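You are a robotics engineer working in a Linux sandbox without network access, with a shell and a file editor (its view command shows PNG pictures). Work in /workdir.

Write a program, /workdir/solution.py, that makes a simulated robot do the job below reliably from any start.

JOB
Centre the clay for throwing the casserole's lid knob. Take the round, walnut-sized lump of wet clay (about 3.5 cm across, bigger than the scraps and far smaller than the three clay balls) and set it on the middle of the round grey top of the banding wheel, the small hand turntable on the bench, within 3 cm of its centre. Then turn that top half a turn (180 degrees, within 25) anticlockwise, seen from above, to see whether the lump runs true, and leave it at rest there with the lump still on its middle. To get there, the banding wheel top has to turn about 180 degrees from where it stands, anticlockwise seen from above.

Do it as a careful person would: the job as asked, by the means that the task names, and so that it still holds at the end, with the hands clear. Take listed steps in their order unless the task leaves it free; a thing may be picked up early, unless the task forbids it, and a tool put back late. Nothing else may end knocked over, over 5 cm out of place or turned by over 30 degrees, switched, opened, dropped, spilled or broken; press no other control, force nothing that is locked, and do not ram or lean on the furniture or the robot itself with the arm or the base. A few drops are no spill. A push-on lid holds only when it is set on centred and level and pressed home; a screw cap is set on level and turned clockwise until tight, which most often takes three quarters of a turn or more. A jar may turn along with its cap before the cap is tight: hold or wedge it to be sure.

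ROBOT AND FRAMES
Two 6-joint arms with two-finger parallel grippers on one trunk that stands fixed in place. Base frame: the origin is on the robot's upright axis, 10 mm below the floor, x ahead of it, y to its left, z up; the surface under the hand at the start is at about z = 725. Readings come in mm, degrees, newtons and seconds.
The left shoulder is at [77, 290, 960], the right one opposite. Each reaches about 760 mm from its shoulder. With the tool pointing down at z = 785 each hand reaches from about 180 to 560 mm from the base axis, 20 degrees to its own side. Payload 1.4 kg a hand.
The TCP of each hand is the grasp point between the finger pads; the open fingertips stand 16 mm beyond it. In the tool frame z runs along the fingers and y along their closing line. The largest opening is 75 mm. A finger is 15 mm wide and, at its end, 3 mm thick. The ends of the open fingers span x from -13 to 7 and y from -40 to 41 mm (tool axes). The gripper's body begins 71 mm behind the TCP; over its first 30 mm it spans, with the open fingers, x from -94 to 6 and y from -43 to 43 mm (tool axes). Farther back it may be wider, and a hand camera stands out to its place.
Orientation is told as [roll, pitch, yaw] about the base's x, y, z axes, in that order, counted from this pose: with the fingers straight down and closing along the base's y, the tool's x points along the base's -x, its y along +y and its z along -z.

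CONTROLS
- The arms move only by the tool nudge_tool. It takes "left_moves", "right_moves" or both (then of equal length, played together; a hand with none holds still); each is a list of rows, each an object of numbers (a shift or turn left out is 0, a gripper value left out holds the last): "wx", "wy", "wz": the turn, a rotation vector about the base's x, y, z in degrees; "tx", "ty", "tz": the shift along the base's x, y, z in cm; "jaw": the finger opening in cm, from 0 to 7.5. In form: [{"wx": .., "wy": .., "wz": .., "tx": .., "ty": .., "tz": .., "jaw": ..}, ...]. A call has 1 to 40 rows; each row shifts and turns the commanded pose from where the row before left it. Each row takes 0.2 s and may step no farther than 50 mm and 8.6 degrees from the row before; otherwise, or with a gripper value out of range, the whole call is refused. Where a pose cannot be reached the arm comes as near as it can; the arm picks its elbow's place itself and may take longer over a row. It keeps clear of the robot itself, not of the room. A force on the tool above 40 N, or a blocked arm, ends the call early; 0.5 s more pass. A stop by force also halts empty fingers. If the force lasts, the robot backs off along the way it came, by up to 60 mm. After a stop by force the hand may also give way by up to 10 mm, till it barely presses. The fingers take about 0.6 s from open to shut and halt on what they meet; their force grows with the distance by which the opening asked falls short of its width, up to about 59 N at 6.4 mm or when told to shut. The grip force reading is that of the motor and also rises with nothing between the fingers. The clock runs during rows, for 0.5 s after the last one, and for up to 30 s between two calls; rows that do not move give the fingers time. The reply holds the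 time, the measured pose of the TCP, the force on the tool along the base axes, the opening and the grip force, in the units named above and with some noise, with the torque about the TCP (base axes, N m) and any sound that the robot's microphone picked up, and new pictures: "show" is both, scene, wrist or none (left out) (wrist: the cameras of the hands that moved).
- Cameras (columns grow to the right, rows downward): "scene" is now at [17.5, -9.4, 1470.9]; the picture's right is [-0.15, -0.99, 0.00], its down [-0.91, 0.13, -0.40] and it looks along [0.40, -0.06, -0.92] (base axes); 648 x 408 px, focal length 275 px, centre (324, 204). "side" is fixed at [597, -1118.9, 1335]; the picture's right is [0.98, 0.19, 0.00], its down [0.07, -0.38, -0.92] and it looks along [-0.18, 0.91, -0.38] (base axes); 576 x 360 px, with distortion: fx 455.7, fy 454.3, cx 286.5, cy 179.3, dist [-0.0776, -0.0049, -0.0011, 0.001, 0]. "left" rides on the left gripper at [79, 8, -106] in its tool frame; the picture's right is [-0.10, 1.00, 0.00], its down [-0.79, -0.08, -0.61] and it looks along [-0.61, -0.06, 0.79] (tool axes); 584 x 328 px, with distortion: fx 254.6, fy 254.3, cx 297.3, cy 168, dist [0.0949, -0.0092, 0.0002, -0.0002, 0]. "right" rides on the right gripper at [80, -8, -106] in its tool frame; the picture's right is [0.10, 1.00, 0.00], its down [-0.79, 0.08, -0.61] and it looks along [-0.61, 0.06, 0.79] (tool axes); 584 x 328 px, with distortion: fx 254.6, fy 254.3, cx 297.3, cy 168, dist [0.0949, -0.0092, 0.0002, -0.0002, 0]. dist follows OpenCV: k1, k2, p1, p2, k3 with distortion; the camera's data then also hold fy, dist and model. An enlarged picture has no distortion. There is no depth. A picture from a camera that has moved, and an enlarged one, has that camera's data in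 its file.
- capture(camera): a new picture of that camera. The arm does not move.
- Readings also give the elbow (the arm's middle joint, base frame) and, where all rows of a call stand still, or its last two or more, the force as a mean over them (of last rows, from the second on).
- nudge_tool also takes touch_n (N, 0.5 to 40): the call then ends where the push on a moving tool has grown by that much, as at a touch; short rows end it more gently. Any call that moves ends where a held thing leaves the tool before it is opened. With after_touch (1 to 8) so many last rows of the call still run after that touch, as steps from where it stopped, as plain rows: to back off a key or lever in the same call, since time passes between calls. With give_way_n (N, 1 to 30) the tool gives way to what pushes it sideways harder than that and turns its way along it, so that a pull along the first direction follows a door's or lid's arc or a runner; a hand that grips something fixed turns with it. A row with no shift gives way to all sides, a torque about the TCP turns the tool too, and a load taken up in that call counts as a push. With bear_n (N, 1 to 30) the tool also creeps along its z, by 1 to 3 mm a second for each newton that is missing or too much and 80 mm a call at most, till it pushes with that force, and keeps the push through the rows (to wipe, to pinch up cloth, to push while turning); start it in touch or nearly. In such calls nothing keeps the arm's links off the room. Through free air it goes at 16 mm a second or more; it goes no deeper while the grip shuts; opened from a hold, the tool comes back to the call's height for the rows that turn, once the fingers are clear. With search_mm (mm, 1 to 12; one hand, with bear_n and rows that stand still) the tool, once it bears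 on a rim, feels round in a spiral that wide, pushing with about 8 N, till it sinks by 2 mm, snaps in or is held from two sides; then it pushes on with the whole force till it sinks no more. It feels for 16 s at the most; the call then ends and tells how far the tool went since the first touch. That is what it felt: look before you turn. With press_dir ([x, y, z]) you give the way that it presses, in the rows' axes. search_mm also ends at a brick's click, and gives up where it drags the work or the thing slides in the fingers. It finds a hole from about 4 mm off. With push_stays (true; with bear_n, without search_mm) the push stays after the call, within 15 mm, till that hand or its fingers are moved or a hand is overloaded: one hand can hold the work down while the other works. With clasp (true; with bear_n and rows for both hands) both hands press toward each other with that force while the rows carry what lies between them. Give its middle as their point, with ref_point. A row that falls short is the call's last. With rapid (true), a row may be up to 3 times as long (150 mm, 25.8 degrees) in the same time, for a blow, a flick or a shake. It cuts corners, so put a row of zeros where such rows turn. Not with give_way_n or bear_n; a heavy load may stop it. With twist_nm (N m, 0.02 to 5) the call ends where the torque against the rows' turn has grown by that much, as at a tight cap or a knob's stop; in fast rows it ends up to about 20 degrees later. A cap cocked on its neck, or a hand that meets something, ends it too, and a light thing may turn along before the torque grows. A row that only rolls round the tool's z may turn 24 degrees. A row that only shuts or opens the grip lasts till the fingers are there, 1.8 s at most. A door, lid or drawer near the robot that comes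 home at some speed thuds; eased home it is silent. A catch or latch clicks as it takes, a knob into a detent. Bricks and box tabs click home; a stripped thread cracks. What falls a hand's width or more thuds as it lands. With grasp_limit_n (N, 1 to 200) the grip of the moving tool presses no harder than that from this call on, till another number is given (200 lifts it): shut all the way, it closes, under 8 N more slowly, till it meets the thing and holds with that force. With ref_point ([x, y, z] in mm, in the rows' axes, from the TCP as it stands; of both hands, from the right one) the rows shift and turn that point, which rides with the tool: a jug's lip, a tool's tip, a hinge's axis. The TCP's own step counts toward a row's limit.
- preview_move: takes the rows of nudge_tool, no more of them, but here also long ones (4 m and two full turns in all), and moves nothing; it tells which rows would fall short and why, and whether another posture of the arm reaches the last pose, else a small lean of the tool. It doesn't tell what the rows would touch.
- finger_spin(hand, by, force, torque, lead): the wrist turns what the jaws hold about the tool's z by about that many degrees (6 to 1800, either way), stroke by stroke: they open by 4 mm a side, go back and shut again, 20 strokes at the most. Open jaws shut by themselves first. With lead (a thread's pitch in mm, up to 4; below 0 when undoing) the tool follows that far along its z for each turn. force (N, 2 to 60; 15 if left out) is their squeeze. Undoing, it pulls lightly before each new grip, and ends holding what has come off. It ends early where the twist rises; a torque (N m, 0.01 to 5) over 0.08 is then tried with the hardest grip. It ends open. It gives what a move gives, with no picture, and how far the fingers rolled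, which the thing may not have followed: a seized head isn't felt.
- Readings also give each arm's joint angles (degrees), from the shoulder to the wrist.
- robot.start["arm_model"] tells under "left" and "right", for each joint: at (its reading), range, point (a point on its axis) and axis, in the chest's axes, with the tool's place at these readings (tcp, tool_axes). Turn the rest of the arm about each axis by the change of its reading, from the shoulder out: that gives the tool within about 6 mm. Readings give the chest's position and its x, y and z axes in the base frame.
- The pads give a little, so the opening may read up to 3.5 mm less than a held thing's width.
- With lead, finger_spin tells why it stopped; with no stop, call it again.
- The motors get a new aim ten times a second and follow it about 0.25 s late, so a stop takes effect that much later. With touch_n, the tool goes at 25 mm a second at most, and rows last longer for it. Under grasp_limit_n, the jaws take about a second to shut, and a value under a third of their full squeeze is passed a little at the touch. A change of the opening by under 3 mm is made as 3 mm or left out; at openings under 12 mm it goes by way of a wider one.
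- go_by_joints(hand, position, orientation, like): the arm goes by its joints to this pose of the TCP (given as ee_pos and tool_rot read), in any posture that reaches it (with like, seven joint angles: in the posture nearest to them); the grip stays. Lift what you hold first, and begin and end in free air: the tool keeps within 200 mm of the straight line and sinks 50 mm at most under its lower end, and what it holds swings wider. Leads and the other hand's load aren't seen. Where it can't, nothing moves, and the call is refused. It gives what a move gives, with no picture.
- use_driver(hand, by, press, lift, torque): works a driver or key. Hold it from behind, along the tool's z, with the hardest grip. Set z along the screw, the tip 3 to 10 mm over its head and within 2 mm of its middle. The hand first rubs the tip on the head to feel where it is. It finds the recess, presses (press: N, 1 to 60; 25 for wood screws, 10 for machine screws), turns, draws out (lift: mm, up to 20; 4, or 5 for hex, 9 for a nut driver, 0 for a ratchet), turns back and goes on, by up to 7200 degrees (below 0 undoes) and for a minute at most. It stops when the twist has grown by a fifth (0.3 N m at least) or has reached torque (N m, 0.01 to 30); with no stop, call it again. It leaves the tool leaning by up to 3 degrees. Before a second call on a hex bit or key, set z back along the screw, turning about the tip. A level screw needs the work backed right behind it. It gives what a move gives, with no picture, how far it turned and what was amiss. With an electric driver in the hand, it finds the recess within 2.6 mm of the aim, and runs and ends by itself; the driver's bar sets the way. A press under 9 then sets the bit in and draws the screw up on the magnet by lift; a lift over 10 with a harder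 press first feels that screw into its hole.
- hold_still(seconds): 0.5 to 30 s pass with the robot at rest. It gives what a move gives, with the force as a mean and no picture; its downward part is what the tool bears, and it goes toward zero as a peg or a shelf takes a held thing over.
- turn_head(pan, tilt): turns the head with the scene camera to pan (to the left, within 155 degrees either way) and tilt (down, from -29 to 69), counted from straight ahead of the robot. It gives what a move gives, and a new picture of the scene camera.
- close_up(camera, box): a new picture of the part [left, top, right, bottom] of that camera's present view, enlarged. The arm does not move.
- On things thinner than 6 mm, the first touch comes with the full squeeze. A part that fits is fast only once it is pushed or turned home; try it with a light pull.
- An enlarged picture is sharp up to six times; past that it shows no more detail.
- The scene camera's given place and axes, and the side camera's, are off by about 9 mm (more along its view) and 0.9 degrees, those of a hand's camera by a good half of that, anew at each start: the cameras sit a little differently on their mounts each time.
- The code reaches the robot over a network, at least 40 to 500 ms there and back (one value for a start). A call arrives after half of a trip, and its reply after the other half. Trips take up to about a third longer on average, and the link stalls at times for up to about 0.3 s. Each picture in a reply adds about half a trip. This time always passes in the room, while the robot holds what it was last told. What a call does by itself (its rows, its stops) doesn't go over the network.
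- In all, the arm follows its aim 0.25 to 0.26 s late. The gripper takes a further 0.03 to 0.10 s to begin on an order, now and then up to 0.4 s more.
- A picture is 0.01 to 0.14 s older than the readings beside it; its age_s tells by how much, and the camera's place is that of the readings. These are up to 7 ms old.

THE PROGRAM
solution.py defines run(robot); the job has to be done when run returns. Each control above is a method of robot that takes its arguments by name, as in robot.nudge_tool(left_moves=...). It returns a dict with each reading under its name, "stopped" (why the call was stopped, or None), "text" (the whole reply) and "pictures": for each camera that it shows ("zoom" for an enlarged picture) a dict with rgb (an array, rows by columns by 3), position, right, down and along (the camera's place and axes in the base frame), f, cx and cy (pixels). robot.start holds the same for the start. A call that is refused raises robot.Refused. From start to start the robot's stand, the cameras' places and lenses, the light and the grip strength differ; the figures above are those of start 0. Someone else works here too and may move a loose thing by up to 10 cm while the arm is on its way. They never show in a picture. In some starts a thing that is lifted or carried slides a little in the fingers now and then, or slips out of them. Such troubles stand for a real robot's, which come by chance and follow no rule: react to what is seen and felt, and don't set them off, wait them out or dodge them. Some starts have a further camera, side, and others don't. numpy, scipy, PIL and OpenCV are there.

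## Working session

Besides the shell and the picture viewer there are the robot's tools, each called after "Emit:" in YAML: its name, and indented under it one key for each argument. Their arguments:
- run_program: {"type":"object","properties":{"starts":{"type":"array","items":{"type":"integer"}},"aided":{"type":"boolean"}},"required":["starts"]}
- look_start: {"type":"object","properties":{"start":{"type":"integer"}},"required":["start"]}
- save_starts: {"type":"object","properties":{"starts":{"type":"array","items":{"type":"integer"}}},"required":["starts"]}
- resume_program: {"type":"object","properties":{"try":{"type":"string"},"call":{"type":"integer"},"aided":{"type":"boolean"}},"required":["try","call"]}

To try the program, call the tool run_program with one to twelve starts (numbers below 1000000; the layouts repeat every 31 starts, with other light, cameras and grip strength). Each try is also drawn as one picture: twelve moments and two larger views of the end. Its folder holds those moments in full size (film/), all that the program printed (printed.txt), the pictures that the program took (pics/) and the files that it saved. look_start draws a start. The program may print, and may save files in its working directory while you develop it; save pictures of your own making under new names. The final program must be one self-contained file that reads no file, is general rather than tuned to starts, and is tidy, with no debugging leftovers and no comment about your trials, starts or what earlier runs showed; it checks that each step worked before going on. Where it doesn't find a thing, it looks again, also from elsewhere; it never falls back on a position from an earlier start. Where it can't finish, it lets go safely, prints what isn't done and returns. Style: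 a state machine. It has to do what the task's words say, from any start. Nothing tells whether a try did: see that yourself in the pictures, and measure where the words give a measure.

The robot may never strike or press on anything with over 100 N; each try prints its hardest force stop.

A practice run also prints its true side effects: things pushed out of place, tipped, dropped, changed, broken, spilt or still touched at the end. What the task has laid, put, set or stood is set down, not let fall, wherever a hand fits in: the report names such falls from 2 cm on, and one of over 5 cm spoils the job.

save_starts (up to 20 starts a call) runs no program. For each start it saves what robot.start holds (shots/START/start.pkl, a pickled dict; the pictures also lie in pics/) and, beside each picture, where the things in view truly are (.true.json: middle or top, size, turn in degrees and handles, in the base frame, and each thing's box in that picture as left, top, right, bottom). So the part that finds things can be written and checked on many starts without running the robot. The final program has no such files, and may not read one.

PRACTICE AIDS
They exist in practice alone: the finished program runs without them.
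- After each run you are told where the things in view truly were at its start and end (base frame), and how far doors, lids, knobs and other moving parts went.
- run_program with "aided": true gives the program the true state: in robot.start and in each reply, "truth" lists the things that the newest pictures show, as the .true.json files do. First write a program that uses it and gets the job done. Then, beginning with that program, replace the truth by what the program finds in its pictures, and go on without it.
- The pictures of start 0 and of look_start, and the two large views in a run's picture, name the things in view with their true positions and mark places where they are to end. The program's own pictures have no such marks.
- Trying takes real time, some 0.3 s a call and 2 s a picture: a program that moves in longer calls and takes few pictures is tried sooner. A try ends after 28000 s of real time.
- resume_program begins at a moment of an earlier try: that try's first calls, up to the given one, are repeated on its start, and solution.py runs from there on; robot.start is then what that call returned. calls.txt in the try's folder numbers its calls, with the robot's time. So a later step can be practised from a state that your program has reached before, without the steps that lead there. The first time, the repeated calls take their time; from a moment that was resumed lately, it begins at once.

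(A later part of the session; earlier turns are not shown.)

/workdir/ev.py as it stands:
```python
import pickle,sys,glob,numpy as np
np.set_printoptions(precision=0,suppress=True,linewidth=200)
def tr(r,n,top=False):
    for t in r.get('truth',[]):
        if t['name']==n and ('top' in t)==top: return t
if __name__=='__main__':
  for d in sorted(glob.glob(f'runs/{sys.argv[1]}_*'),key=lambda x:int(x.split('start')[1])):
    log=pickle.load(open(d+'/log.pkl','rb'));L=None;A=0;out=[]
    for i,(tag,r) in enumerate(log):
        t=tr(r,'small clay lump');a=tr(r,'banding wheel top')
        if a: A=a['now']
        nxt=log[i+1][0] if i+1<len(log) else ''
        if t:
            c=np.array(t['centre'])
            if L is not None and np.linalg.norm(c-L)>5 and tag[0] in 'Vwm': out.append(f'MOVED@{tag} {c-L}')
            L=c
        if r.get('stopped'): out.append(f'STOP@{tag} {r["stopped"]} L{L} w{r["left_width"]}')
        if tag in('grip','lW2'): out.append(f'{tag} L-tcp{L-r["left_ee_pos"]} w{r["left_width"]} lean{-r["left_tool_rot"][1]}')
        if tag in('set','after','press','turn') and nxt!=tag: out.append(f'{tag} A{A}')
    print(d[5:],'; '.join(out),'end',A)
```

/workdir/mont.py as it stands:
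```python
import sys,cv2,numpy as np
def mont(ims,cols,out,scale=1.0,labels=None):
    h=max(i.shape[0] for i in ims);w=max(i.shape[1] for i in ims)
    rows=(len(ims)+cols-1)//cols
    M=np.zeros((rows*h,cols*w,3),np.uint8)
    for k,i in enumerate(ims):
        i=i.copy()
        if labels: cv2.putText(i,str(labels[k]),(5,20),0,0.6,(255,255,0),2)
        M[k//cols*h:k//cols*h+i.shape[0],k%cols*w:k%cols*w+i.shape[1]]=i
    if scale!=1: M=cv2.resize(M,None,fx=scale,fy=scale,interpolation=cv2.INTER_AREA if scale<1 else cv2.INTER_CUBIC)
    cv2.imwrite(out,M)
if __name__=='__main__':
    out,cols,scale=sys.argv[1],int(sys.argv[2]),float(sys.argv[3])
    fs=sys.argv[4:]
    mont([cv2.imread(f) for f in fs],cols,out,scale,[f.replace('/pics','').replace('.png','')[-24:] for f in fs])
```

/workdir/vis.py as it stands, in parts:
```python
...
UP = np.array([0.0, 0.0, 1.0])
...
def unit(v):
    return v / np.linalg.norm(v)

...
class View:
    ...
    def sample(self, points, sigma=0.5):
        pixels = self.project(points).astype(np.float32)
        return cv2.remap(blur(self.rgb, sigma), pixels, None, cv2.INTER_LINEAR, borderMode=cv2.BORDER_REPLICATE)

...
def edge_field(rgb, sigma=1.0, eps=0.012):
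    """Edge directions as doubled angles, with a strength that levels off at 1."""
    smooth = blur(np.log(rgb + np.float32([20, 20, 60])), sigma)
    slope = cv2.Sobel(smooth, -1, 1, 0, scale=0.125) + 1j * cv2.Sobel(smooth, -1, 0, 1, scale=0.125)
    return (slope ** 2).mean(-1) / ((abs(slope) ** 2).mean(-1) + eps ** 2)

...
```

Emit:
run_program:
  starts: [9,10,12,14,15,16,18,20,21,22,1023,50024]
  aided: true

```text
start 9: the program ran to its end; ended at 105 s after 86 calls; force stops 0; side effects: none; picture: runs/005_start9/film.png
truly, at the start (base frame, mm): small clay lump middle [643.0, 201.0, 723.0]; banding wheel top [404.0, -176.0, 790.0], turned 171.0 degrees; banding wheel top middle [404.0, -176.0, 781.0], turned to -0.0 degrees (shut 0.0, open 360.0); banding wheel middle [404.0, -176.0, 734.0], turned 171.0 degrees; middle-sized clay ball middle [574.0, 16.0, 740.0]; muddy round sponge middle [527.0, 244.0, 720.0]; wet clay dab middle [493.0, 313.0, 722.0]; top bench drawer middle [409.0, -109.0, 568.0], slid to 0.0 (shut 0.0, open 360.0); pointed wooden rib middle [588.0, 180.0, 712.0], turned -89.0 degrees; small clay ball middle [692.0, -8.0, 737.0]
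truly, at the end (base frame, mm): small clay lump middle [371.0, 71.0, 724.0]; banding wheel top [404.0, -176.0, 790.0], turned 171.0 degrees; banding wheel top middle [404.0, -176.0, 781.0], turned to -0.0 degrees (shut 0.0, open 360.0); banding wheel middle [404.0, -176.0, 734.0], turned 171.0 degrees; top bench drawer middle [409.0, -109.0, 568.0], slid to 0.0 (shut 0.0, open 360.0); middle-sized clay ball middle [574.0, 16.0, 740.0]; dry clay scrap middle [327.0, -527.0, 714.0], turned -89.0 degrees; dry clay scrap middle [277.0, -527.0, 711.0], turned -89.0 degrees; plaster block middle [340.0, -628.0, 726.0], turned -89.0 degrees; small clay ball middle [692.0, -8.0, 737.0]; kitchen scale tare button middle [526.0, -556.0, 728.0], slid to -0.0 (shut 0.0, open 2.0); kitchen scale middle [607.0, -494.0, 718.0], turned -85.0 degrees; pointed wooden rib middle [587.0, 181.0, 712.0], turned -87.0 degrees; muddy loop tool middle [350.0, -801.0, 716.0], turned -89.0 degrees
truly, parts that move: banding wheel top turns from 0 (shut) to 360 (open) degrees: -0 at the start, -0 to -0 on the way, -0 at the end; top bench drawer slides from 0 (shut) to 360 (open) mm: 0 at the start, 0 to 0 on the way, 0 at the end; kitchen scale tare button slides from 0 (shut) to 2 (open) mm: -0 at the start, -0 to -0 on the way, -0 at the end

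start 10: the program ran to its end; ended at 90 s after 83 calls; force stops 0; side effects: clay ball small is still touched; picture: runs/005_start10/film.png
truly, at the start (base frame, mm): small clay lump middle [616.0, 247.0, 738.0]; banding wheel top [405.0, -147.0, 805.0], turned 175.0 degrees; banding wheel top middle [405.0, -147.0, 797.0], turned to -0.0 degrees (shut 0.0, open 360.0); banding wheel middle [405.0, -147.0, 749.0], turned 175.0 degrees; muddy round sponge middle [497.0, 281.0, 735.0]; wet clay dab middle [458.0, 348.0, 737.0]; middle-sized clay ball middle [560.0, 58.0, 755.0]; pointed wooden rib middle [562.0, 222.0, 727.0], turned -85.0 degrees; top bench drawer middle [405.0, -80.0, 584.0], slid to 0.0 (shut 0.0, open 360.0)
truly, at the end (base frame, mm): small clay lump middle [403.0, -149.0, 844.0]; banding wheel top [405.0, -147.0, 805.0], turned 175.0 degrees; banding wheel top middle [405.0, -147.0, 797.0], turned to -0.0 degrees (shut 0.0, open 360.0); banding wheel middle [405.0, -147.0, 749.0], turned 175.0 degrees; middle-sized clay ball middle [560.0, 58.0, 755.0]; top bench drawer middle [405.0, -80.0, 584.0], slid to 0.0 (shut 0.0, open 360.0); dry clay scrap middle [305.0, -507.0, 726.0], turned -85.0 degrees; dry clay scrap middle [355.0, -502.0, 729.0], turned -85.0 degrees; plaster block middle [375.0, -602.0, 741.0], turned -85.0 degrees; small clay ball middle [680.0, 43.0, 752.0]; kitchen scale tare button middle [555.0, -516.0, 743.0], slid to -0.0 (shut 0.0, open 2.0); kitchen scale middle [631.0, -449.0, 733.0], turned -81.0 degrees; muddy loop tool middle [398.0, -774.0, 731.0], turned -85.0 degrees; pointed wooden rib middle [560.0, 222.0, 727.0], turned -81.0 degrees
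truly, parts that move: banding wheel top turns from 0 (shut) to 360 (open) degrees: -0 at the start, -0 to -0 on the way, -0 at the end; top bench drawer slides from 0 (shut) to 360 (open) mm: 0 at the start, 0 to 0 on the way, 0 at the end; kitchen scale tare button slides from 0 (shut) to 2 (open) mm: -0 at the start, -0 to -0 on the way, -0 at the end

start 12: the program ran to its end; ended at 100 s after 83 calls; force stops 1, the hardest at 40 N; side effects: none; picture: runs/005_start12/film.png
truly, at the start (base frame, mm): small clay lump middle [618.0, 255.0, 735.0]; banding wheel top [420.0, -145.0, 802.0], turned 177.0 degrees; banding wheel top middle [420.0, -145.0, 794.0], turned to -0.0 degrees (shut 0.0, open 360.0); banding wheel middle [420.0, -145.0, 747.0], turned 177.0 degrees; middle-sized clay ball middle [569.0, 64.0, 753.0]; muddy round sponge middle [498.0, 285.0, 733.0]; wet clay dab middle [457.0, 351.0, 734.0]; top bench drawer middle [418.0, -79.0, 581.0], slid to 0.0 (shut 0.0, open 360.0); pointed wooden rib middle [565.0, 229.0, 725.0], turned -83.0 degrees
truly, at the end (base frame, mm): small clay lump middle [303.0, 123.0, 738.0]; banding wheel top [420.0, -145.0, 802.0], turned 177.0 degrees; banding wheel top middle [420.0, -145.0, 794.0], turned to -0.0 degrees (shut 0.0, open 360.0); banding wheel middle [420.0, -145.0, 747.0], turned 177.0 degrees; dry clay scrap middle [333.0, -508.0, 724.0], turned -83.0 degrees; middle-sized clay ball middle [569.0, 64.0, 753.0]; dry clay scrap middle [382.0, -502.0, 727.0], turned -83.0 degrees; top bench drawer middle [418.0, -79.0, 581.0], slid to 0.0 (shut 0.0, open 360.0); plaster block middle [405.0, -602.0, 739.0], turned -83.0 degrees; small clay ball middle [689.0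, 53.0, 750.0]; kitchen scale tare button middle [583.0, -510.0, 741.0], slid to -0.0 (shut 0.0, open 2.0); pointed wooden rib middle [563.0, 228.0, 725.0], turned -81.0 degrees; muddy loop tool middle [435.0, -772.0, 729.0], turned -83.0 degrees; muddy round sponge middle [498.0, 285.0, 733.0]
truly, parts that move: banding wheel top turns from 0 (shut) to 360 (open) degrees: -0 at the start, -0 to -0 on the way, -0 at the end; top bench drawer slides from 0 (shut) to 360 (open) mm: 0 at the start, 0 to 0 on the way, 0 at the end; kitchen scale tare button slides from 0 (shut) to 2 (open) mm: -0 at the start, -0 to -0 on the way, -0 at the end; wheel speed lever turns from 0 (shut) to 30 (open) degrees: 0 at the start, 0 to 0 on the way, 0 at the end; wheel head turns from 0 (shut) to 360 (open) degrees: 0 at the start, 0 to 0 on the way, 0 at the end

start 14: the program ran to its end; ended at 92 s after 100 calls; force stops 0; side effects: banding top is still touched; picture: runs/005_start14/film.png
truly, at the start (base frame, mm): small clay lump middle [675.0, 222.0, 735.0]; banding wheel top [431.0, -153.0, 803.0], turned 170.0 degrees; banding wheel top middle [431.0, -153.0, 794.0], turned to -0.0 degrees (shut 0.0, open 360.0); banding wheel middle [431.0, -153.0, 747.0], turned 170.0 degrees; muddy round sponge middle [559.0, 266.0, 733.0]; wet clay dab middle [526.0, 336.0, 735.0]; pointed wooden rib middle [620.0, 202.0, 725.0], turned -90.0 degrees; middle-sized clay ball middle [604.0, 38.0, 753.0]; top bench drawer middle [437.0, -86.0, 581.0], slid to 0.0 (shut 0.0, open 360.0)
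truly, at the end (base frame, mm): small clay lump middle [671.0, 152.0, 735.0]; banding wheel top [431.0, -153.0, 803.0], turned 153.0 degrees; banding wheel top middle [431.0, -153.0, 794.0], turned to -17.3 degrees (shut 0.0, open 360.0); banding wheel middle [431.0, -153.0, 747.0], turned 170.0 degrees; top bench drawer middle [437.0, -86.0, 581.0], slid to 0.0 (shut 0.0, open 360.0); middle-sized clay ball middle [604.0, 38.0, 753.0]; dry clay scrap middle [301.0, -503.0, 724.0], turned -90.0 degrees; dry clay scrap middle [351.0, -503.0, 727.0], turned -90.0 degrees; plaster block middle [362.0, -604.0, 739.0], turned -90.0 degrees; small clay ball middle [721.0, 12.0, 750.0]; kitchen scale tare button middle [549.0, -533.0, 741.0], slid to -0.0 (shut 0.0, open 2.0); pointed wooden rib middle [618.0, 202.0, 725.0], turned -88.0 degrees; muddy round sponge middle [559.0, 266.0, 733.0]; muddy loop tool middle [371.0, -777.0, 729.0], turned -90.0 degrees; kitchen scale middle [631.0, -473.0, 731.0], turned -86.0 degrees; middle bench drawer middle [437.0, -86.0, 384.0], slid to 0.0 (shut 0.0, open 360.0)
truly, parts that move: banding wheel top turns from 0 (shut) to 360 (open) degrees: -0 at the start, -17.3 to -0 on the way, -17.3 at the end; top bench drawer slides from 0 (shut) to 360 (open) mm: 0 at the start, 0 to 0 on the way, 0 at the end; kitchen scale tare button slides from 0 (shut) to 2 (open) mm: -0 at the start, -0 to -0 on the way, -0 at the end; middle bench drawer slides from 0 (shut) to 360 (open) mm: 0 at the start, 0 to 0 on the way, 0 at the end

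start 15: the program ran to its end; ended at 78 s after 87 calls; force stops 1, the hardest at 44 N; side effects: clay ball small is still touched; picture: runs/005_start15/film.png
truly, at the start (base frame, mm): small clay lump middle [647.0, 186.0, 738.0]; banding wheel top [401.0, -187.0, 805.0], turned 170.0 degrees; banding wheel top middle [401.0, -187.0, 797.0], turned to -0.0 degrees (shut 0.0, open 360.0); banding wheel middle [401.0, -187.0, 749.0], turned 170.0 degrees; muddy round sponge middle [532.0, 231.0, 736.0]; middle-sized clay ball middle [575.0, 3.0, 755.0]; wet clay dab middle [499.0, 301.0, 737.0]; pointed wooden rib middle [591.0, 166.0, 727.0], turned -90.0 degrees; top bench drawer middle [407.0, -120.0, 584.0], slid to 0.0 (shut 0.0, open 360.0)
truly, at the end (base frame, mm): small clay lump middle [383.0, -213.0, 860.0]; banding wheel top [401.0, -187.0, 805.0], turned 170.0 degrees; banding wheel top middle [401.0, -187.0, 797.0], turned to -0.0 degrees (shut 0.0, open 360.0); banding wheel middle [401.0, -187.0, 749.0], turned 170.0 degrees; top bench drawer middle [407.0, -120.0, 584.0], slid to 0.0 (shut 0.0, open 360.0); dry clay scrap middle [319.0, -536.0, 730.0], turned -90.0 degrees; dry clay scrap middle [269.0, -536.0, 726.0], turned -90.0 degrees; middle-sized clay ball middle [575.0, 3.0, 755.0]; plaster block middle [329.0, -638.0, 741.0], turned -90.0 degrees; kitchen scale tare button middle [517.0, -568.0, 743.0], slid to -0.0 (shut 0.0, open 2.0); small clay ball middle [692.0, -23.0, 752.0]; kitchen scale middle [599.0, -508.0, 733.0], turned -86.0 degrees; muddy loop tool middle [337.0, -811.0, 732.0], turned -90.0 degrees; pointed wooden rib middle [590.0, 166.0, 727.0], turned -89.0 degrees
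truly, parts that move: banding wheel top turns from 0 (shut) to 360 (open) degrees: -0 at the start, -0 to -0 on the way, -0 at the end; top bench drawer slides from 0 (shut) to 360 (open) mm: 0 at the start, 0 to 0 on the way, 0 at the end; kitchen scale tare button slides from 0 (shut) to 2 (open) mm: -0 at the start, -0 to -0 on the way, -0 at the end; wheel speed lever turns from 0 (shut) to 30 (open) degrees: 0 at the start, 0 to 0 on the way, 0 at the end

start 16: the program ran to its end; ended at 110 s after 90 calls; force stops 1, the hardest at 40 N; side effects: clay ball small is still touched; picture: runs/005_start16/film.png
truly, at the start (base frame, mm): small clay lump middle [648.0, 204.0, 724.0]; banding wheel top [395.0, -165.0, 791.0], turned 169.0 degrees; banding wheel top middle [395.0, -165.0, 783.0], turned to -0.0 degrees (shut 0.0, open 360.0); banding wheel middle [395.0, -165.0, 735.0], turned 169.0 degrees; middle-sized clay ball middle [572.0, 22.0, 741.0]; muddy round sponge middle [533.0, 250.0, 722.0]; wet clay dab middle [502.0, 321.0, 723.0]; top bench drawer middle [403.0, -98.0, 570.0], slid to 0.0 (shut 0.0, open 360.0); pointed wooden rib middle [592.0, 185.0, 713.0], turned -91.0 degrees; small clay ball middle [689.0, -7.0, 738.0]
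truly, at the end (base frame, mm): small clay lump middle [383.0, -155.0, 813.0]; banding wheel top [395.0, -165.0, 791.0], turned 169.0 degrees; banding wheel top middle [395.0, -165.0, 783.0], turned to -0.0 degrees (shut 0.0, open 360.0); banding wheel middle [395.0, -165.0, 735.0], turned 169.0 degrees; top bench drawer middle [403.0, -98.0, 570.0], slid to 0.0 (shut 0.0, open 360.0); middle-sized clay ball middle [572.0, 22.0, 741.0]; dry clay scrap middle [307.0, -513.0, 716.0], turned -91.0 degrees; dry clay scrap middle [257.0, -512.0, 712.0], turned -91.0 degrees; plaster block middle [316.0, -615.0, 727.0], turned -91.0 degrees; small clay ball middle [689.0, -7.0, 738.0]; kitchen scale tare button middle [505.0, -548.0, 730.0], slid to -0.0 (shut 0.0, open 2.0); pointed wooden rib middle [590.0, 185.0, 713.0], turned -89.0 degrees; kitchen scale middle [588.0, -489.0, 719.0], turned -87.0 degrees; muddy loop tool middle [321.0, -788.0, 718.0], turned -91.0 degrees; muddy round sponge middle [533.0, 250.0, 722.0]
truly, parts that move: banding wheel top turns from 0 (shut) to 360 (open) degrees: -0 at the start, -0 to -0 on the way, -0 at the end; top bench drawer slides from 0 (shut) to 360 (open) mm: 0 at the start, 0 to 0 on the way, 0 at the end; kitchen scale tare button slides from 0 (shut) to 2 (open) mm: -0 at the start, -0 to -0 on the way, -0 at the end

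start 18: the program ran to its end; ended at 81 s after 98 calls; force stops 0; side effects: none; picture: runs/005_start18/film.png
truly, at the start (base frame, mm): small clay lump middle [685.0, 227.0, 724.0]; banding wheel top [464.0, -162.0, 791.0], turned 174.0 degrees; banding wheel top middle [464.0, -162.0, 783.0], turned to -0.0 degrees (shut 0.0, open 360.0); banding wheel middle [464.0, -162.0, 735.0], turned 174.0 degrees; wet clay dab middle [529.0, 331.0, 723.0]; muddy round sponge middle [566.0, 263.0, 722.0]; middle-sized clay ball middle [625.0, 39.0, 741.0]; pointed wooden rib middle [630.0, 203.0, 713.0], turned -86.0 degrees
truly, at the end (base frame, mm): small clay lump middle [375.0, 192.0, 725.0]; banding wheel top [464.0, -162.0, 791.0], turned 174.0 degrees; banding wheel top middle [464.0, -162.0, 783.0], turned to 0.1 degrees (shut 0.0, open 360.0); banding wheel middle [464.0, -162.0, 735.0], turned 174.0 degrees; top bench drawer middle [466.0, -95.0, 570.0], slid to 0.0 (shut 0.0, open 360.0); middle-sized clay ball middle [625.0, 39.0, 741.0]; dry clay scrap middle [356.0, -520.0, 712.0], turned -86.0 degrees; dry clay scrap middle [406.0, -516.0, 716.0], turned -86.0 degrees; small clay ball middle [744.0, 21.0, 738.0]; plaster block middle [423.0, -617.0, 727.0], turned -86.0 degrees; pointed wooden rib middle [626.0, 202.0, 713.0], turned -80.0 degrees; kitchen scale middle [684.0, -469.0, 719.0], turned -82.0 degrees; kitchen scale tare button middle [606.0, -535.0, 729.0], slid to -0.0 (shut 0.0, open 2.0); muddy round sponge middle [566.0, 263.0, 722.0]; middle bench drawer middle [466.0, -95.0, 373.0], slid to 0.0 (shut 0.0, open 360.0); muddy loop tool middle [443.0, -789.0, 718.0], turned -86.0 degrees
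truly, parts that move: banding wheel top turns from 0 (shut) to 360 (open) degrees: -0 at the start, -0 to 0.1 on the way, 0.1 at the end; kitchen scale tare button slides from 0 (shut) to 2 (open) mm: -0 at the start, -0 to -0 on the way, -0 at the end; top bench drawer slides from 0 (shut) to 360 (open) mm: 0 at the start, 0 to 0 on the way, 0 at the end; wheel speed lever turns from 0 (shut) to 30 (open) degrees: 0 at the start, 0 to 0 on the way, 0 at the end; middle bench drawer slides from 0 (shut) to 360 (open) mm: 0 at the start, 0 to 0 on the way, 0 at the end

start 20: the program ran to its end; ended at 93 s after 93 calls; force stops 2, the hardest at 91 N; side effects: clay ball small is still touched; picture: runs/005_start20/film.png
truly, at the start (base frame, mm): small clay lump middle [683.0, 199.0, 735.0]; banding wheel top [422.0, -164.0, 803.0], turned 167.0 degrees; banding wheel top middle [422.0, -164.0, 794.0], turned to -0.0 degrees (shut 0.0, open 360.0); banding wheel middle [422.0, -164.0, 747.0], turned 167.0 degrees; middle-sized clay ball middle [603.0, 19.0, 753.0]; wet clay dab middle [540.0, 320.0, 735.0]; muddy round sponge middle [569.0, 248.0, 733.0]; top bench drawer middle [431.0, -97.0, 581.0], slid to 0.0 (shut 0.0, open 360.0); pointed wooden rib middle [626.0, 181.0, 725.0], turned -93.0 degrees
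truly, at the end (base frame, mm): small clay lump middle [417.0, -163.0, 841.0]; banding wheel top [422.0, -164.0, 803.0], turned 167.0 degrees; banding wheel top middle [422.0, -164.0, 794.0], turned to -0.0 degrees (shut 0.0, open 360.0); banding wheel middle [422.0, -164.0, 747.0], turned 167.0 degrees; top bench drawer middle [431.0, -97.0, 581.0], slid to 0.0 (shut 0.0, open 360.0); middle-sized clay ball middle [603.0, 19.0, 753.0]; dry clay scrap middle [326.0, -510.0, 727.0], turned -93.0 degrees; dry clay scrap middle [276.0, -507.0, 724.0], turned -93.0 degrees; plaster block middle [332.0, -612.0, 739.0], turned -93.0 degrees; small clay ball middle [719.0, -12.0, 750.0]; kitchen scale tare button middle [522.0, -550.0, 741.0], slid to -0.0 (shut 0.0, open 2.0); muddy loop tool middle [333.0, -784.0, 729.0], turned -93.0 degrees; pointed wooden rib middle [620.0, 181.0, 725.0], turned -86.0 degrees; kitchen scale middle [607.0, -493.0, 731.0], turned -89.0 degrees; muddy round sponge middle [569.0, 248.0, 733.0]
truly, parts that move: banding wheel top turns from 0 (shut) to 360 (open) degrees: -0 at the start, -0 to -0 on the way, -0 at the end; top bench drawer slides from 0 (shut) to 360 (open) mm: 0 at the start, 0 to 0 on the way, 0 at the end; kitchen scale tare button slides from 0 (shut) to 2 (open) mm: -0 at the start, -0 to -0 on the way, -0 at the end

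start 21: the program ran to its end; ended at 82 s after 100 calls; force stops 0; side effects: clay ball small is still touched; picture: runs/005_start21/film.png
truly, at the start (base frame, mm): small clay lump middle [692.0, 157.0, 733.0]; banding wheel top [437.0, -210.0, 800.0], turned 168.0 degrees; banding wheel top middle [437.0, -210.0, 792.0], turned to -0.0 degrees (shut 0.0, open 360.0); banding wheel middle [437.0, -210.0, 744.0], turned 168.0 degrees; middle-sized clay ball middle [615.0, -25.0, 750.0]; top bench drawer middle [445.0, -144.0, 579.0], slid to 0.0 (shut 0.0, open 360.0)
truly, at the end (base frame, mm): small clay lump middle [432.0, -204.0, 822.0]; banding wheel top [437.0, -210.0, 800.0], turned 168.0 degrees; banding wheel top middle [437.0, -210.0, 792.0], turned to -0.0 degrees (shut 0.0, open 360.0); banding wheel middle [437.0, -210.0, 744.0], turned 168.0 degrees; top bench drawer middle [445.0, -144.0, 579.0], slid to 0.0 (shut 0.0, open 360.0); middle-sized clay ball middle [615.0, -25.0, 750.0]; dry clay scrap middle [296.0, -556.0, 721.0], turned -92.0 degrees; dry clay scrap middle [346.0, -557.0, 724.0], turned -92.0 degrees; small clay ball middle [732.0, -54.0, 747.0]; plaster block middle [354.0, -659.0, 736.0], turned -92.0 degrees; kitchen scale tare button middle [543.0, -594.0, 738.0], slid to -0.0 (shut 0.0, open 2.0); kitchen scale middle [627.0, -536.0, 728.0], turned -88.0 degrees; pointed wooden rib middle [631.0, 138.0, 722.0], turned -86.0 degrees; muddy round sponge middle [577.0, 204.0, 730.0]; middle bench drawer middle [445.0, -144.0, 382.0], slid to 0.0 (shut 0.0, open 360.0)
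truly, parts that move: banding wheel top turns from 0 (shut) to 360 (open) degrees: -0 at the start, -0 to -0 on the way, -0 at the end; top bench drawer slides from 0 (shut) to 360 (open) mm: 0 at the start, 0 to 0 on the way, 0 at the end; kitchen scale tare button slides from 0 (shut) to 2 (open) mm: -0 at the start, -0 to -0 on the way, -0 at the end; middle bench drawer slides from 0 (shut) to 360 (open) mm: 0 at the start, 0 to 0 on the way, 0 at the end

start 22: the program ran to its end; ended at 110 s after 88 calls; force stops 0; side effects: none; picture: runs/005_start22/film.png
truly, at the start (base frame, mm): small clay lump middle [653.0, 199.0, 719.0]; banding wheel top [382.0, -157.0, 787.0], turned 166.0 degrees; banding wheel top middle [382.0, -157.0, 778.0], turned to -0.0 degrees (shut 0.0, open 360.0); banding wheel middle [382.0, -157.0, 731.0], turned 166.0 degrees; middle-sized clay ball middle [568.0, 21.0, 737.0]; muddy round sponge middle [540.0, 251.0, 717.0]; wet clay dab middle [512.0, 323.0, 718.0]; pointed wooden rib middle [596.0, 183.0, 709.0], turned -94.0 degrees; small clay ball middle [683.0, -13.0, 734.0]
truly, at the end (base frame, mm): small clay lump middle [338.0, 122.0, 720.0]; banding wheel top [382.0, -157.0, 787.0], turned 166.0 degrees; banding wheel top middle [382.0, -157.0, 778.0], turned to -0.0 degrees (shut 0.0, open 360.0); banding wheel middle [382.0, -157.0, 731.0], turned 166.0 degrees; dry clay scrap middle [277.0, -500.0, 711.0], turned -94.0 degrees; dry clay scrap middle [227.0, -496.0, 708.0], turned -94.0 degrees; plaster block middle [280.0, -602.0, 723.0], turned -94.0 degrees; middle-sized clay ball middle [568.0, 21.0, 737.0]; kitchen scale tare button middle [472.0, -545.0, 725.0], slid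 to -0.0 (shut 0.0, open 2.0); kitchen scale middle [558.0, -490.0, 715.0], turned -90.0 degrees; muddy loop tool middle [277.0, -775.0, 713.0], turned -94.0 degrees; small clay ball middle [683.0, -13.0, 734.0]; pointed wooden rib middle [596.0, 183.0, 709.0], turned -94.0 degrees
truly, parts that move: banding wheel top turns from 0 (shut) to 360 (open) degrees: -0 at the start, -0 to -0 on the way, -0 at the end; top bench drawer slides from 0 (shut) to 360 (open) mm: 0 at the start, 0 to 0 on the way, 0 at the end; kitchen scale tare button slides from 0 (shut) to 2 (open) mm: -0 at the start, -0 to -0 on the way, -0 at the end

start 1023: the program ran to its end; ended at 128 s after 86 calls; force stops 1, the hardest at 48 N; side effects: banding top is still touched; picture: runs/005_start1023/film.png
truly, at the start (base frame, mm): small clay lump middle [655.0, 177.0, 738.0]; banding wheel top [404.0, -193.0, 805.0], turned 169.0 degrees; banding wheel top middle [404.0, -193.0, 797.0], turned to -0.0 degrees (shut 0.0, open 360.0); banding wheel middle [404.0, -193.0, 749.0], turned 169.0 degrees; muddy round sponge middle [540.0, 223.0, 736.0]; wet clay dab middle [508.0, 294.0, 737.0]; middle-sized clay ball middle [580.0, -5.0, 755.0]; pointed wooden rib middle [599.0, 158.0, 727.0], turned -91.0 degrees; top bench drawer middle [412.0, -126.0, 584.0], slid to 0.0 (shut 0.0, open 360.0)
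truly, at the end (base frame, mm): small clay lump middle [409.0, 57.0, 738.0]; banding wheel top [404.0, -193.0, 805.0], turned 174.0 degrees; banding wheel top middle [404.0, -193.0, 797.0], turned to 4.5 degrees (shut 0.0, open 360.0); banding wheel middle [404.0, -193.0, 749.0], turned 169.0 degrees; top bench drawer middle [412.0, -126.0, 584.0], slid to 0.0 (shut 0.0, open 360.0); middle-sized clay ball middle [580.0, -5.0, 755.0]; dry clay scrap middle [318.0, -542.0, 730.0], turned -91.0 degrees; dry clay scrap middle [268.0, -541.0, 726.0], turned -91.0 degrees; plaster block middle [327.0, -643.0, 741.0], turned -91.0 degrees; kitchen scale tare button middle [516.0, -576.0, 743.0], slid to -0.0 (shut 0.0, open 2.0); small clay ball middle [697.0, -33.0, 752.0]; pointed wooden rib middle [598.0, 158.0, 727.0], turned -89.0 degrees; muddy round sponge middle [540.0, 223.0, 736.0]; kitchen scale middle [599.0, -516.0, 733.0], turned -87.0 degrees; muddy loop tool middle [333.0, -816.0, 732.0], turned -91.0 degrees
truly, parts that move: banding wheel top turns from 0 (shut) to 360 (open) degrees: -0 at the start, -0 to 4.5 on the way, 4.5 at the end; top bench drawer slides from 0 (shut) to 360 (open) mm: 0 at the start, 0 to 0 on the way, 0 at the end; wheel speed lever turns from 0 (shut) to 30 (open) degrees: 0 at the start, 0 to 0 on the way, 0 at the end; kitchen scale tare button slides from 0 (shut) to 2 (open) mm: -0 at the start, -0 to -0 on the way, -0 at the end

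start 50024: the program ran to its end; ended at 88 s after 100 calls; force stops 0; side effects: banding top is still touched; picture: runs/005_start50024/film.png
truly, at the start (base frame, mm): small clay lump middle [692.0, 157.0, 724.0]; banding wheel top [437.0, -210.0, 791.0], turned 168.0 degrees; banding wheel top middle [437.0, -210.0, 783.0], turned to -0.0 degrees (shut 0.0, open 360.0); banding wheel middle [437.0, -210.0, 736.0], turned 168.0 degrees; middle-sized clay ball middle [615.0, -25.0, 742.0]; muddy round sponge middle [577.0, 204.0, 722.0]; wet clay dab middle [547.0, 275.0, 723.0]; top bench drawer middle [445.0, -144.0, 570.0], slid to 0.0 (shut 0.0, open 360.0); pointed wooden rib middle [636.0, 138.0, 714.0], turned -92.0 degrees; small clay ball middle [732.0, -54.0, 739.0]
truly, at the end (base frame, mm): small clay lump middle [361.0, 57.0, 727.0]; banding wheel top [437.0, -210.0, 791.0], turned 168.0 degrees; banding wheel top middle [437.0, -210.0, 783.0], turned to -0.0 degrees (shut 0.0, open 360.0); banding wheel middle [437.0, -210.0, 736.0], turned 168.0 degrees; top bench drawer middle [445.0, -144.0, 570.0], slid to 0.0 (shut 0.0, open 360.0); middle-sized clay ball middle [615.0, -25.0, 742.0]; dry clay scrap middle [296.0, -556.0, 713.0], turned -92.0 degrees; dry clay scrap middle [346.0, -557.0, 716.0], turned -92.0 degrees; small clay ball middle [732.0, -54.0, 739.0]; plaster block middle [354.0, -659.0, 728.0], turned -92.0 degrees; kitchen scale middle [627.0, -536.0, 720.0], turned -88.0 degrees; kitchen scale tare button middle [543.0, -594.0, 730.0], slid to -0.0 (shut 0.0, open 2.0); pointed wooden rib middle [633.0, 139.0, 714.0], turned -87.0 degrees; middle bench drawer middle [445.0, -144.0, 373.0], slid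 to 0.0 (shut 0.0, open 360.0); muddy round sponge middle [577.0, 204.0, 722.0]
truly, parts that move: banding wheel top turns from 0 (shut) to 360 (open) degrees: -0 at the start, -0 to -0 on the way, -0 at the end; top bench drawer slides from 0 (shut) to 360 (open) mm: 0 at the start, 0 to 0 on the way, 0 at the end; kitchen scale tare button slides from 0 (shut) to 2 (open) mm: -0 at the start, -0 to -0 on the way, -0 at the end; middle bench drawer slides from 0 (shut) to 360 (open) mm: 0 at the start, 0 to 0 on the way, 0 at the end
```

```bash
cd /workdir; python3 ev.py 005
```

```text
005_start9 grip L-tcp[-3. -4. -6.] w32.9 lean27.5; grip L-tcp[-6. -4.  2.] w31.8 lean31.8; grip L-tcp[9. 3. 2.] w60.9 lean23.7; lW2 L-tcp[-28. 247. -82.] w0.0 lean24.7 end -0.0
005_start10 grip L-tcp[-2. -2. -8.] w33.0 lean29.9; grip L-tcp[-9.  0. -7.] w30.6 lean30.6; STOP@carry stopped in row 1 (left hand): the held thing left the tool; the commanded pose is now the measured one L[351. 147. 738.] w4.3; grip L-tcp[-8. -2. -7.] w30.9 lean25.1; lW2 L-tcp[ -9.  -3. -10.] w30.7 lean25.3 end -0.0
005_start12 grip L-tcp[-4.  2. -6.] w33.2 lean18.6; STOP@carry stopped in row 3 (left hand): the force on the tool passed its limit at 40 N (the readings are from after the stop); the commanded pose is now the measured one L[624. 212. 736.] w33.1; grip L-tcp[-2.  2. -7.] w33.8 lean23.0; grip L-tcp[ 80. -63. -52.] w0.4 lean19.0; lW2 L-tcp[ -37.  205. -158.] w0.4 lean19.6 end -0.0
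005_start14 grip L-tcp[ -6.   1. -15.] w33.2 lean34.8; grip L-tcp[  5.  -6. -12.] w64.0 lean35.1; grip L-tcp[  4.  -5. -12.] w67.8 lean35.3; lW2 L-tcp[ 249.  286. -101.] w0.0 lean22.0 end -14.6
005_start15 grip L-tcp[ 0.  0. -4.] w33.3 lean27.1; grip L-tcp[-2. -2.  1.] w36.3 lean31.6; STOP@down stopped in row 1 (left hand): the force on the tool passed its limit at 44 N (the readings are from after the stop); the commanded pose is now the measured one L[432. 105. 738.] w69.6; grip L-tcp[ 19. -16.  -0.] w26.4 lean13.6; lW2 L-tcp[  8. -32.   6.] w26.4 lean25.4 end -0.0
005_start16 grip L-tcp[ -6.  -1. -12.] w33.4 lean28.1; grip L-tcp[ 5. -2. -8.] w57.4 lean29.6; STOP@V2 stopped in row 2 (left hand): the force on the tool passed its limit at 40 N (the readings are from after the stop); the commanded pose is now the measured one L[650. 159. 724.] w74.9; grip L-tcp[12. -2. -9.] w32.7 lean33.0; lW2 L-tcp[  7.   5. -20.] w32.7 lean19.0 end -0.0
005_start18 grip L-tcp[ -7.  -3. -15.] w33.4 lean37.3; grip L-tcp[-14.   3. -15.] w33.2 lean49.1; grip L-tcp[-4. -4. -5.] w65.8 lean27.2; lW2 L-tcp[ -96.  352. -105.] w0.0 lean33.9 end 0.1
005_start20 grip L-tcp[-3.  2. -6.] w32.6 lean36.7; STOP@carry stopped in row 3 (left hand): the force on the tool passed its limit at 91 N (the readings are from after the stop); the commanded pose is now the measured one L[673. 127. 736.] w32.6; grip L-tcp[ 3.  3. -6.] w32.6 lean37.1; STOP@move stopped in row 2 (left hand): the force on the tool passed its limit at 49 N (the readings are from after the stop); the commanded pose is now the measured one L[418. 117. 738.] w74.9; grip L-tcp[19. -3. -2.] w26.2 lean31.7; lW2 L-tcp[ 15.  -8. -10.] w26.2 lean22.6 end -0.0
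005_start21 grip L-tcp[-1.  3. -8.] w32.8 lean42.4; grip L-tcp[1. 3. 1.] w32.5 lean45.6; grip L-tcp[-3.  4. -2.] w32.8 lean19.3; lW2 L-tcp[-2.  4. -8.] w32.5 lean39.2 end -0.0
005_start22 grip L-tcp[-4. -0. -8.] w33.2 lean30.7; grip L-tcp[-4.  2. -8.] w33.8 lean34.7; grip L-tcp[ 80. -62. -73.] w0.0 lean21.0; lW2 L-tcp[  39.  216. -184.] w0.0 lean17.9 end -0.0
005_start1023 grip L-tcp[-2.  6. -8.] w30.9 lean30.7; grip L-tcp[-10.   8.  -6.] w28.6 lean38.6; STOP@V2 stopped in row 2 (left hand): the force on the tool passed its limit at 48 N (the readings are from after the stop); the commanded pose is now the measured one L[409.  57. 738.] w75.1; grip L-tcp[ 69. -47.  -1.] w67.3 lean5.3; lW2 L-tcp[ 71. 197. -89.] w0.0 lean10.4 end 4.5
005_start50024 grip L-tcp[-1.  1. -7.] w32.6 lean42.3; grip L-tcp[ 2.  3. -3.] w31.0 lean42.2; grip L-tcp[ 5. -4.  1.] w65.8 lean28.5; lW2 L-tcp[-74. 266. -84.] w0.0 lean36.5 end -0.0
```

```bash
cd /workdir && python3 - <<'E'
import pickle,glob,collections,re
C=collections.Counter();ex={}
for d in glob.glob('runs/00[45]*'):
    for tag,r in pickle.load(open(d+'/log.pkl','rb')):
        for l in r['text'].split('\n'):
            if not re.match(r'(left_|right_|chest|head|clock|\d|left joints|right joints)',l):
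                k=re.sub(r'[-\d.]+','#',l)[:150];C[k]+=1;ex[k]=(d[5:],tag,l[:330])
for k,n in C.items(): print(n,ex[k])
E
grep -h '^V\|^grip\|^[0-9]' runs/005_start22/dbg.txt | tail -6|cut -c1-150;  grep -h '^V\|^grip\|^[0-9]' runs/005_start1023/dbg.txt | tail -6|cut -c1-150; grep -h -B1 -A1 '^grip' runs/005_start14/dbg.txt | cut -c1-150; grep '^carry' runs/005_start20/dbg.txt | head -2
```

```text
17 ('005_start16', 'lift', 'left hand out of reach, approached as far as the arm can: row 5 (row 5: the arm is stretched; short by 10.0 mm and 0.0 degrees)')
24 ('005_start16', 'head', 'taken')
6 ('004_start7', 'lift', "left hand out of reach, approached as far as the arm can: row 6 (row 6: the arm can't take that pose from this posture; short by 19.0 mm and 0.0 degrees)")
99 ('005_start16', 'lW2', 'stops so far: 1, the hardest at 40 N')
6 ('005_start16', 'V2', 'stopped in row 2 (left hand): the force on the tool passed its limit at 40 N (the readings are from after the stop); the commanded pose is now the measured one')
11 ('005_start12', 'move', "left hand out of reach, approached as far as the arm can: row 1 (row 1: the arm would meet the robot's body; short by 10.0 mm and 0.0 degrees)")
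1 ('005_start10', 'park', 'left hand out of reach, approached as far as the arm can: row 8 (row 8: joint 4 at its end (1 is at the shoulder); short by 6.0 mm and 1.0 degrees)')
1 ('005_start10', 'carry', 'stopped in row 1 (left hand): the held thing left the tool; the commanded pose is now the measured one')
V0 86.2 l cmd [253.8 175.9 820. ] err [  5.7   7.3 -24.6] [0.1 0.5 3. ] F [0.2, -0.5, 2.0] w 74.8 0.1 L [338. 122. 720.] A -0.0 
V1 88.0 l cmd [316.9 135.5 792. ] err [-57.5  47.6   3.4] [0.1 0.5 3. ] F [1.6, -0.1, 2.0] w 74.8 0.1 L [338. 122. 720.] A -0.0 
V2 89.7 l cmd [338. 122. 754.] err [-78.6  61.1  41.4] [0.1 0.5 3. ] F [1.7, 0.3, 1.6] w 74.8 0.1 L [338. 122. 720.] A -0.0 
V3 95.9 l cmd [338. 122. 725.] err [-80.3  62.4  68.4] [0.2 0.7 2.7] F [0.9, -0.4, 1.4] w 65.9 0.1 L [338. 122. 720.] A -0.0 
grip 101.7 l cmd [338. 122. 725.] err [-80.4  62.1  68.4] [0.2 0.7 2.7] F [0.0, 0.3, 1.4] w 0.0 0.1 L [338. 122. 720.] A -0.0 
18 every row is in reach
V0 100.4 l cmd [326.9 114.1 838. ] err [ -6.3   2.3 -80.1] [-2.4 -4.3  0.6] F [-0.3, 0.1, 2.6] w 75.1 0.1 L [409.  57. 738.] A -0.0 
V1 103.1 l cmd [388.5  71.3 810. ] err [-41.3  28.  -68.3] [3.1 3.2 0.4] F [-10.0, 7.9, 21.2] w 74.8 0.0 L [409.  57. 738.] A -0.0 
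V2 105.5 l cmd [397.5  65.  793.3] err [-63.8  43.6 -50.9] [6.2 8.  0.4] F [-0.3, 0.1, 0.4] w 75.1 0.0 L [409.  57. 738.] A -0.0 stopped in row 2 (lef
V3 111.2 l cmd [409.  57. 749.] err [-69.2  47.2 -10.3] [ 7.8 10.   0.4] F [-5.4, 4.0, 31.5] w 67.3 4.2 L [409.  57. 738.] A -0.0 
grip 118.2 l cmd [409.  57. 749.] err [-69.2  47.2 -10.3] [ 7.8 10.   0.4] F [-5.8, 4.9, 32.3] w 67.3 4.1 L [409.  57. 738.] A -0.0 
21 every row is in reach
V3 19.2 l cmd [675. 222. 734.] err [ 2.2  1.3 17. ] [ 0.4 -0.4  0.3] F [-5.2, 1.9, 5.1] w 65.0 0.0 L [675. 222. 735.] A -0.0 
grip 22.2 l cmd [675. 222. 734.] err [ 7.   3.  17.2] [ 0.6 -1.9  0.3] F [-5.7, 0.7, 3.4] w 33.2 6.3 L [676. 226. 736.] A -0.0 
lift 23.8 l cmd [684.9 220.7 865. ] err [ -6.7   3.8 -48.7] [0.4 0.  0.2] F [-3.2, 1.5, 0.7] w 33.2 4.9 L [666. 225. 797.] A -0.0 
--
V3 45.2 l cmd [671. 152. 740.] err [-4.6  5.6  6.9] [1.  0.7 0.7] F [-12.6, 4.5, 18.0] w 64.0 5.8 L [671. 152. 735.] A -0.0 
grip 51.2 l cmd [671. 152. 740.] err [-4.6  5.6  6.9] [1.  0.7 0.7] F [-12.7, 3.4, 17.7] w 64.0 6.0 L [671. 152. 735.] A -0.0 
lift 54.4 l cmd [680.7 149.6 865. ] err [ -4.1   4.1 -44.1] [ 0.  -0.5  0.2] F [2.4, 0.5, -0.3] w 26.2 0.0 L [671. 152. 735.] A -0.0 
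--
V3 76.6 l cmd [671. 152. 740.] err [-4.2  5.1  6.5] [0.9 0.5 0.8] F [-14.7, 3.9, 18.1] w 68.0 4.2 L [671. 152. 735.] A -0.0 
grip 82.4 l cmd [671. 152. 740.] err [-4.2  5.1  6.5] [0.9 0.5 0.8] F [-14.6, 3.9, 17.7] w 67.8 4.4 L [671. 152. 735.] A -0.0 
lift 86.4 l cmd [680.7 149.6 865. ] err [ -4.2   3.2 -44.6] [ 0.2 -0.3  0.3] F [-4.1, 1.3, 0.0] w 15.8 0.1 L [671. 152. 735.] A -0.0 
carry 29.4 l cmd [675.7 123.9 865. ] err [ -4.6   3.1 -50.8] [0.2 0.4 0.2] F [15.3, -4.0, -1.5] w 32.6 6.6 L [668. 128. 805.] A -0.0 
carry 30.9 l cmd [675.7 123.9 742.7] err [-0.6  0.4  0. ] [-0.4 -1.7  0.1] F [-1.6, -0.5, 0.6] w 32.6 6.4 L [673. 127. 736.] A -0.0 stopped in row 3 (left hand): the force on the tool passed i
```

```bash
cd /workdir && cat > mk.py <<'E'
from vis import *
from ev import tr
import glob,pickle,sys
D=[]
for d in sorted(glob.glob('runs/00[45]_*')):
    log=pickle.load(open(d+'/log.pkl','rb'));A=0
    for i,(tag,r) in enumerate(log):
        t=tr(r,'small clay lump')
        if t: L=np.array(t['centre'])
        t=tr(r,'banding wheel',True)
        if t: W=np.array(t['top'])
        t=tr(r,'banding wheel top')
        if t: A=t['now']
        if 'left_ee_pos' in r: rd={k:v for k,v in r.items() if k.startswith(('left_','right_'))}
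        if 'stretched' in r['text']: print(r['left_joint angles'][3],end=' ')
        if tag!='start' and r.get('pictures'): D.append(dict(run=d[5:],i=i,tag=tag,pic=list(r['pictures'].values())[0],L=L,W=W,A=A,rd=rd))
pickle.dump(D,open('v/D.pkl','wb'))
E
python3 mk.py; cat > t4.py <<'E'
from vis import *
import pickle
from mont import mont
D=pickle.load(open('v/D.pkl','rb'))
ims=[]
for x in [x for x in D if x['tag']=='sL6'][:2]+[x for x in D if x['tag']=='wL0'][3:5]+[x for x in D if x['tag']=='wL0'][10:11]+[x for x in D if x['tag']=='wL1'][3:5]:
    view=View(x['pic']);near=x['L'];ray=near-view.position
    across = unit(np.cross(ray, UP)); down = unit(np.cross(ray, across));steps=np.arange(-55,55,.5)
    rgb=view.sample(near + steps[None, :, None] * across + steps[:, None, None] * down,.5)
    ims.append(rgb[...,::-1].astype(np.uint8))
    for sg,eps in((1,.012),(.7,.006),(1,.004),(1.6,.003)):
        e=edge_field(rgb,sg,eps)
        ims.append(cv2.cvtColor(np.dstack([(np.angle(e)/np.pi+1)*90,np.full(e.shape,200),abs(e)*255]).astype(np.uint8),cv2.COLOR_HSV2BGR))
mont([ims[c*5+r] for r in range(5) for c in range(7)],7,'v/a.png')
E
python3 t4.py
```

```text
19.4 17.3 17.5 21.9 18.4 18.6 19.6 16.6 38.3 16.9 16.0 20.0 19.7 17.8 17.3 19.2 17.9 
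```

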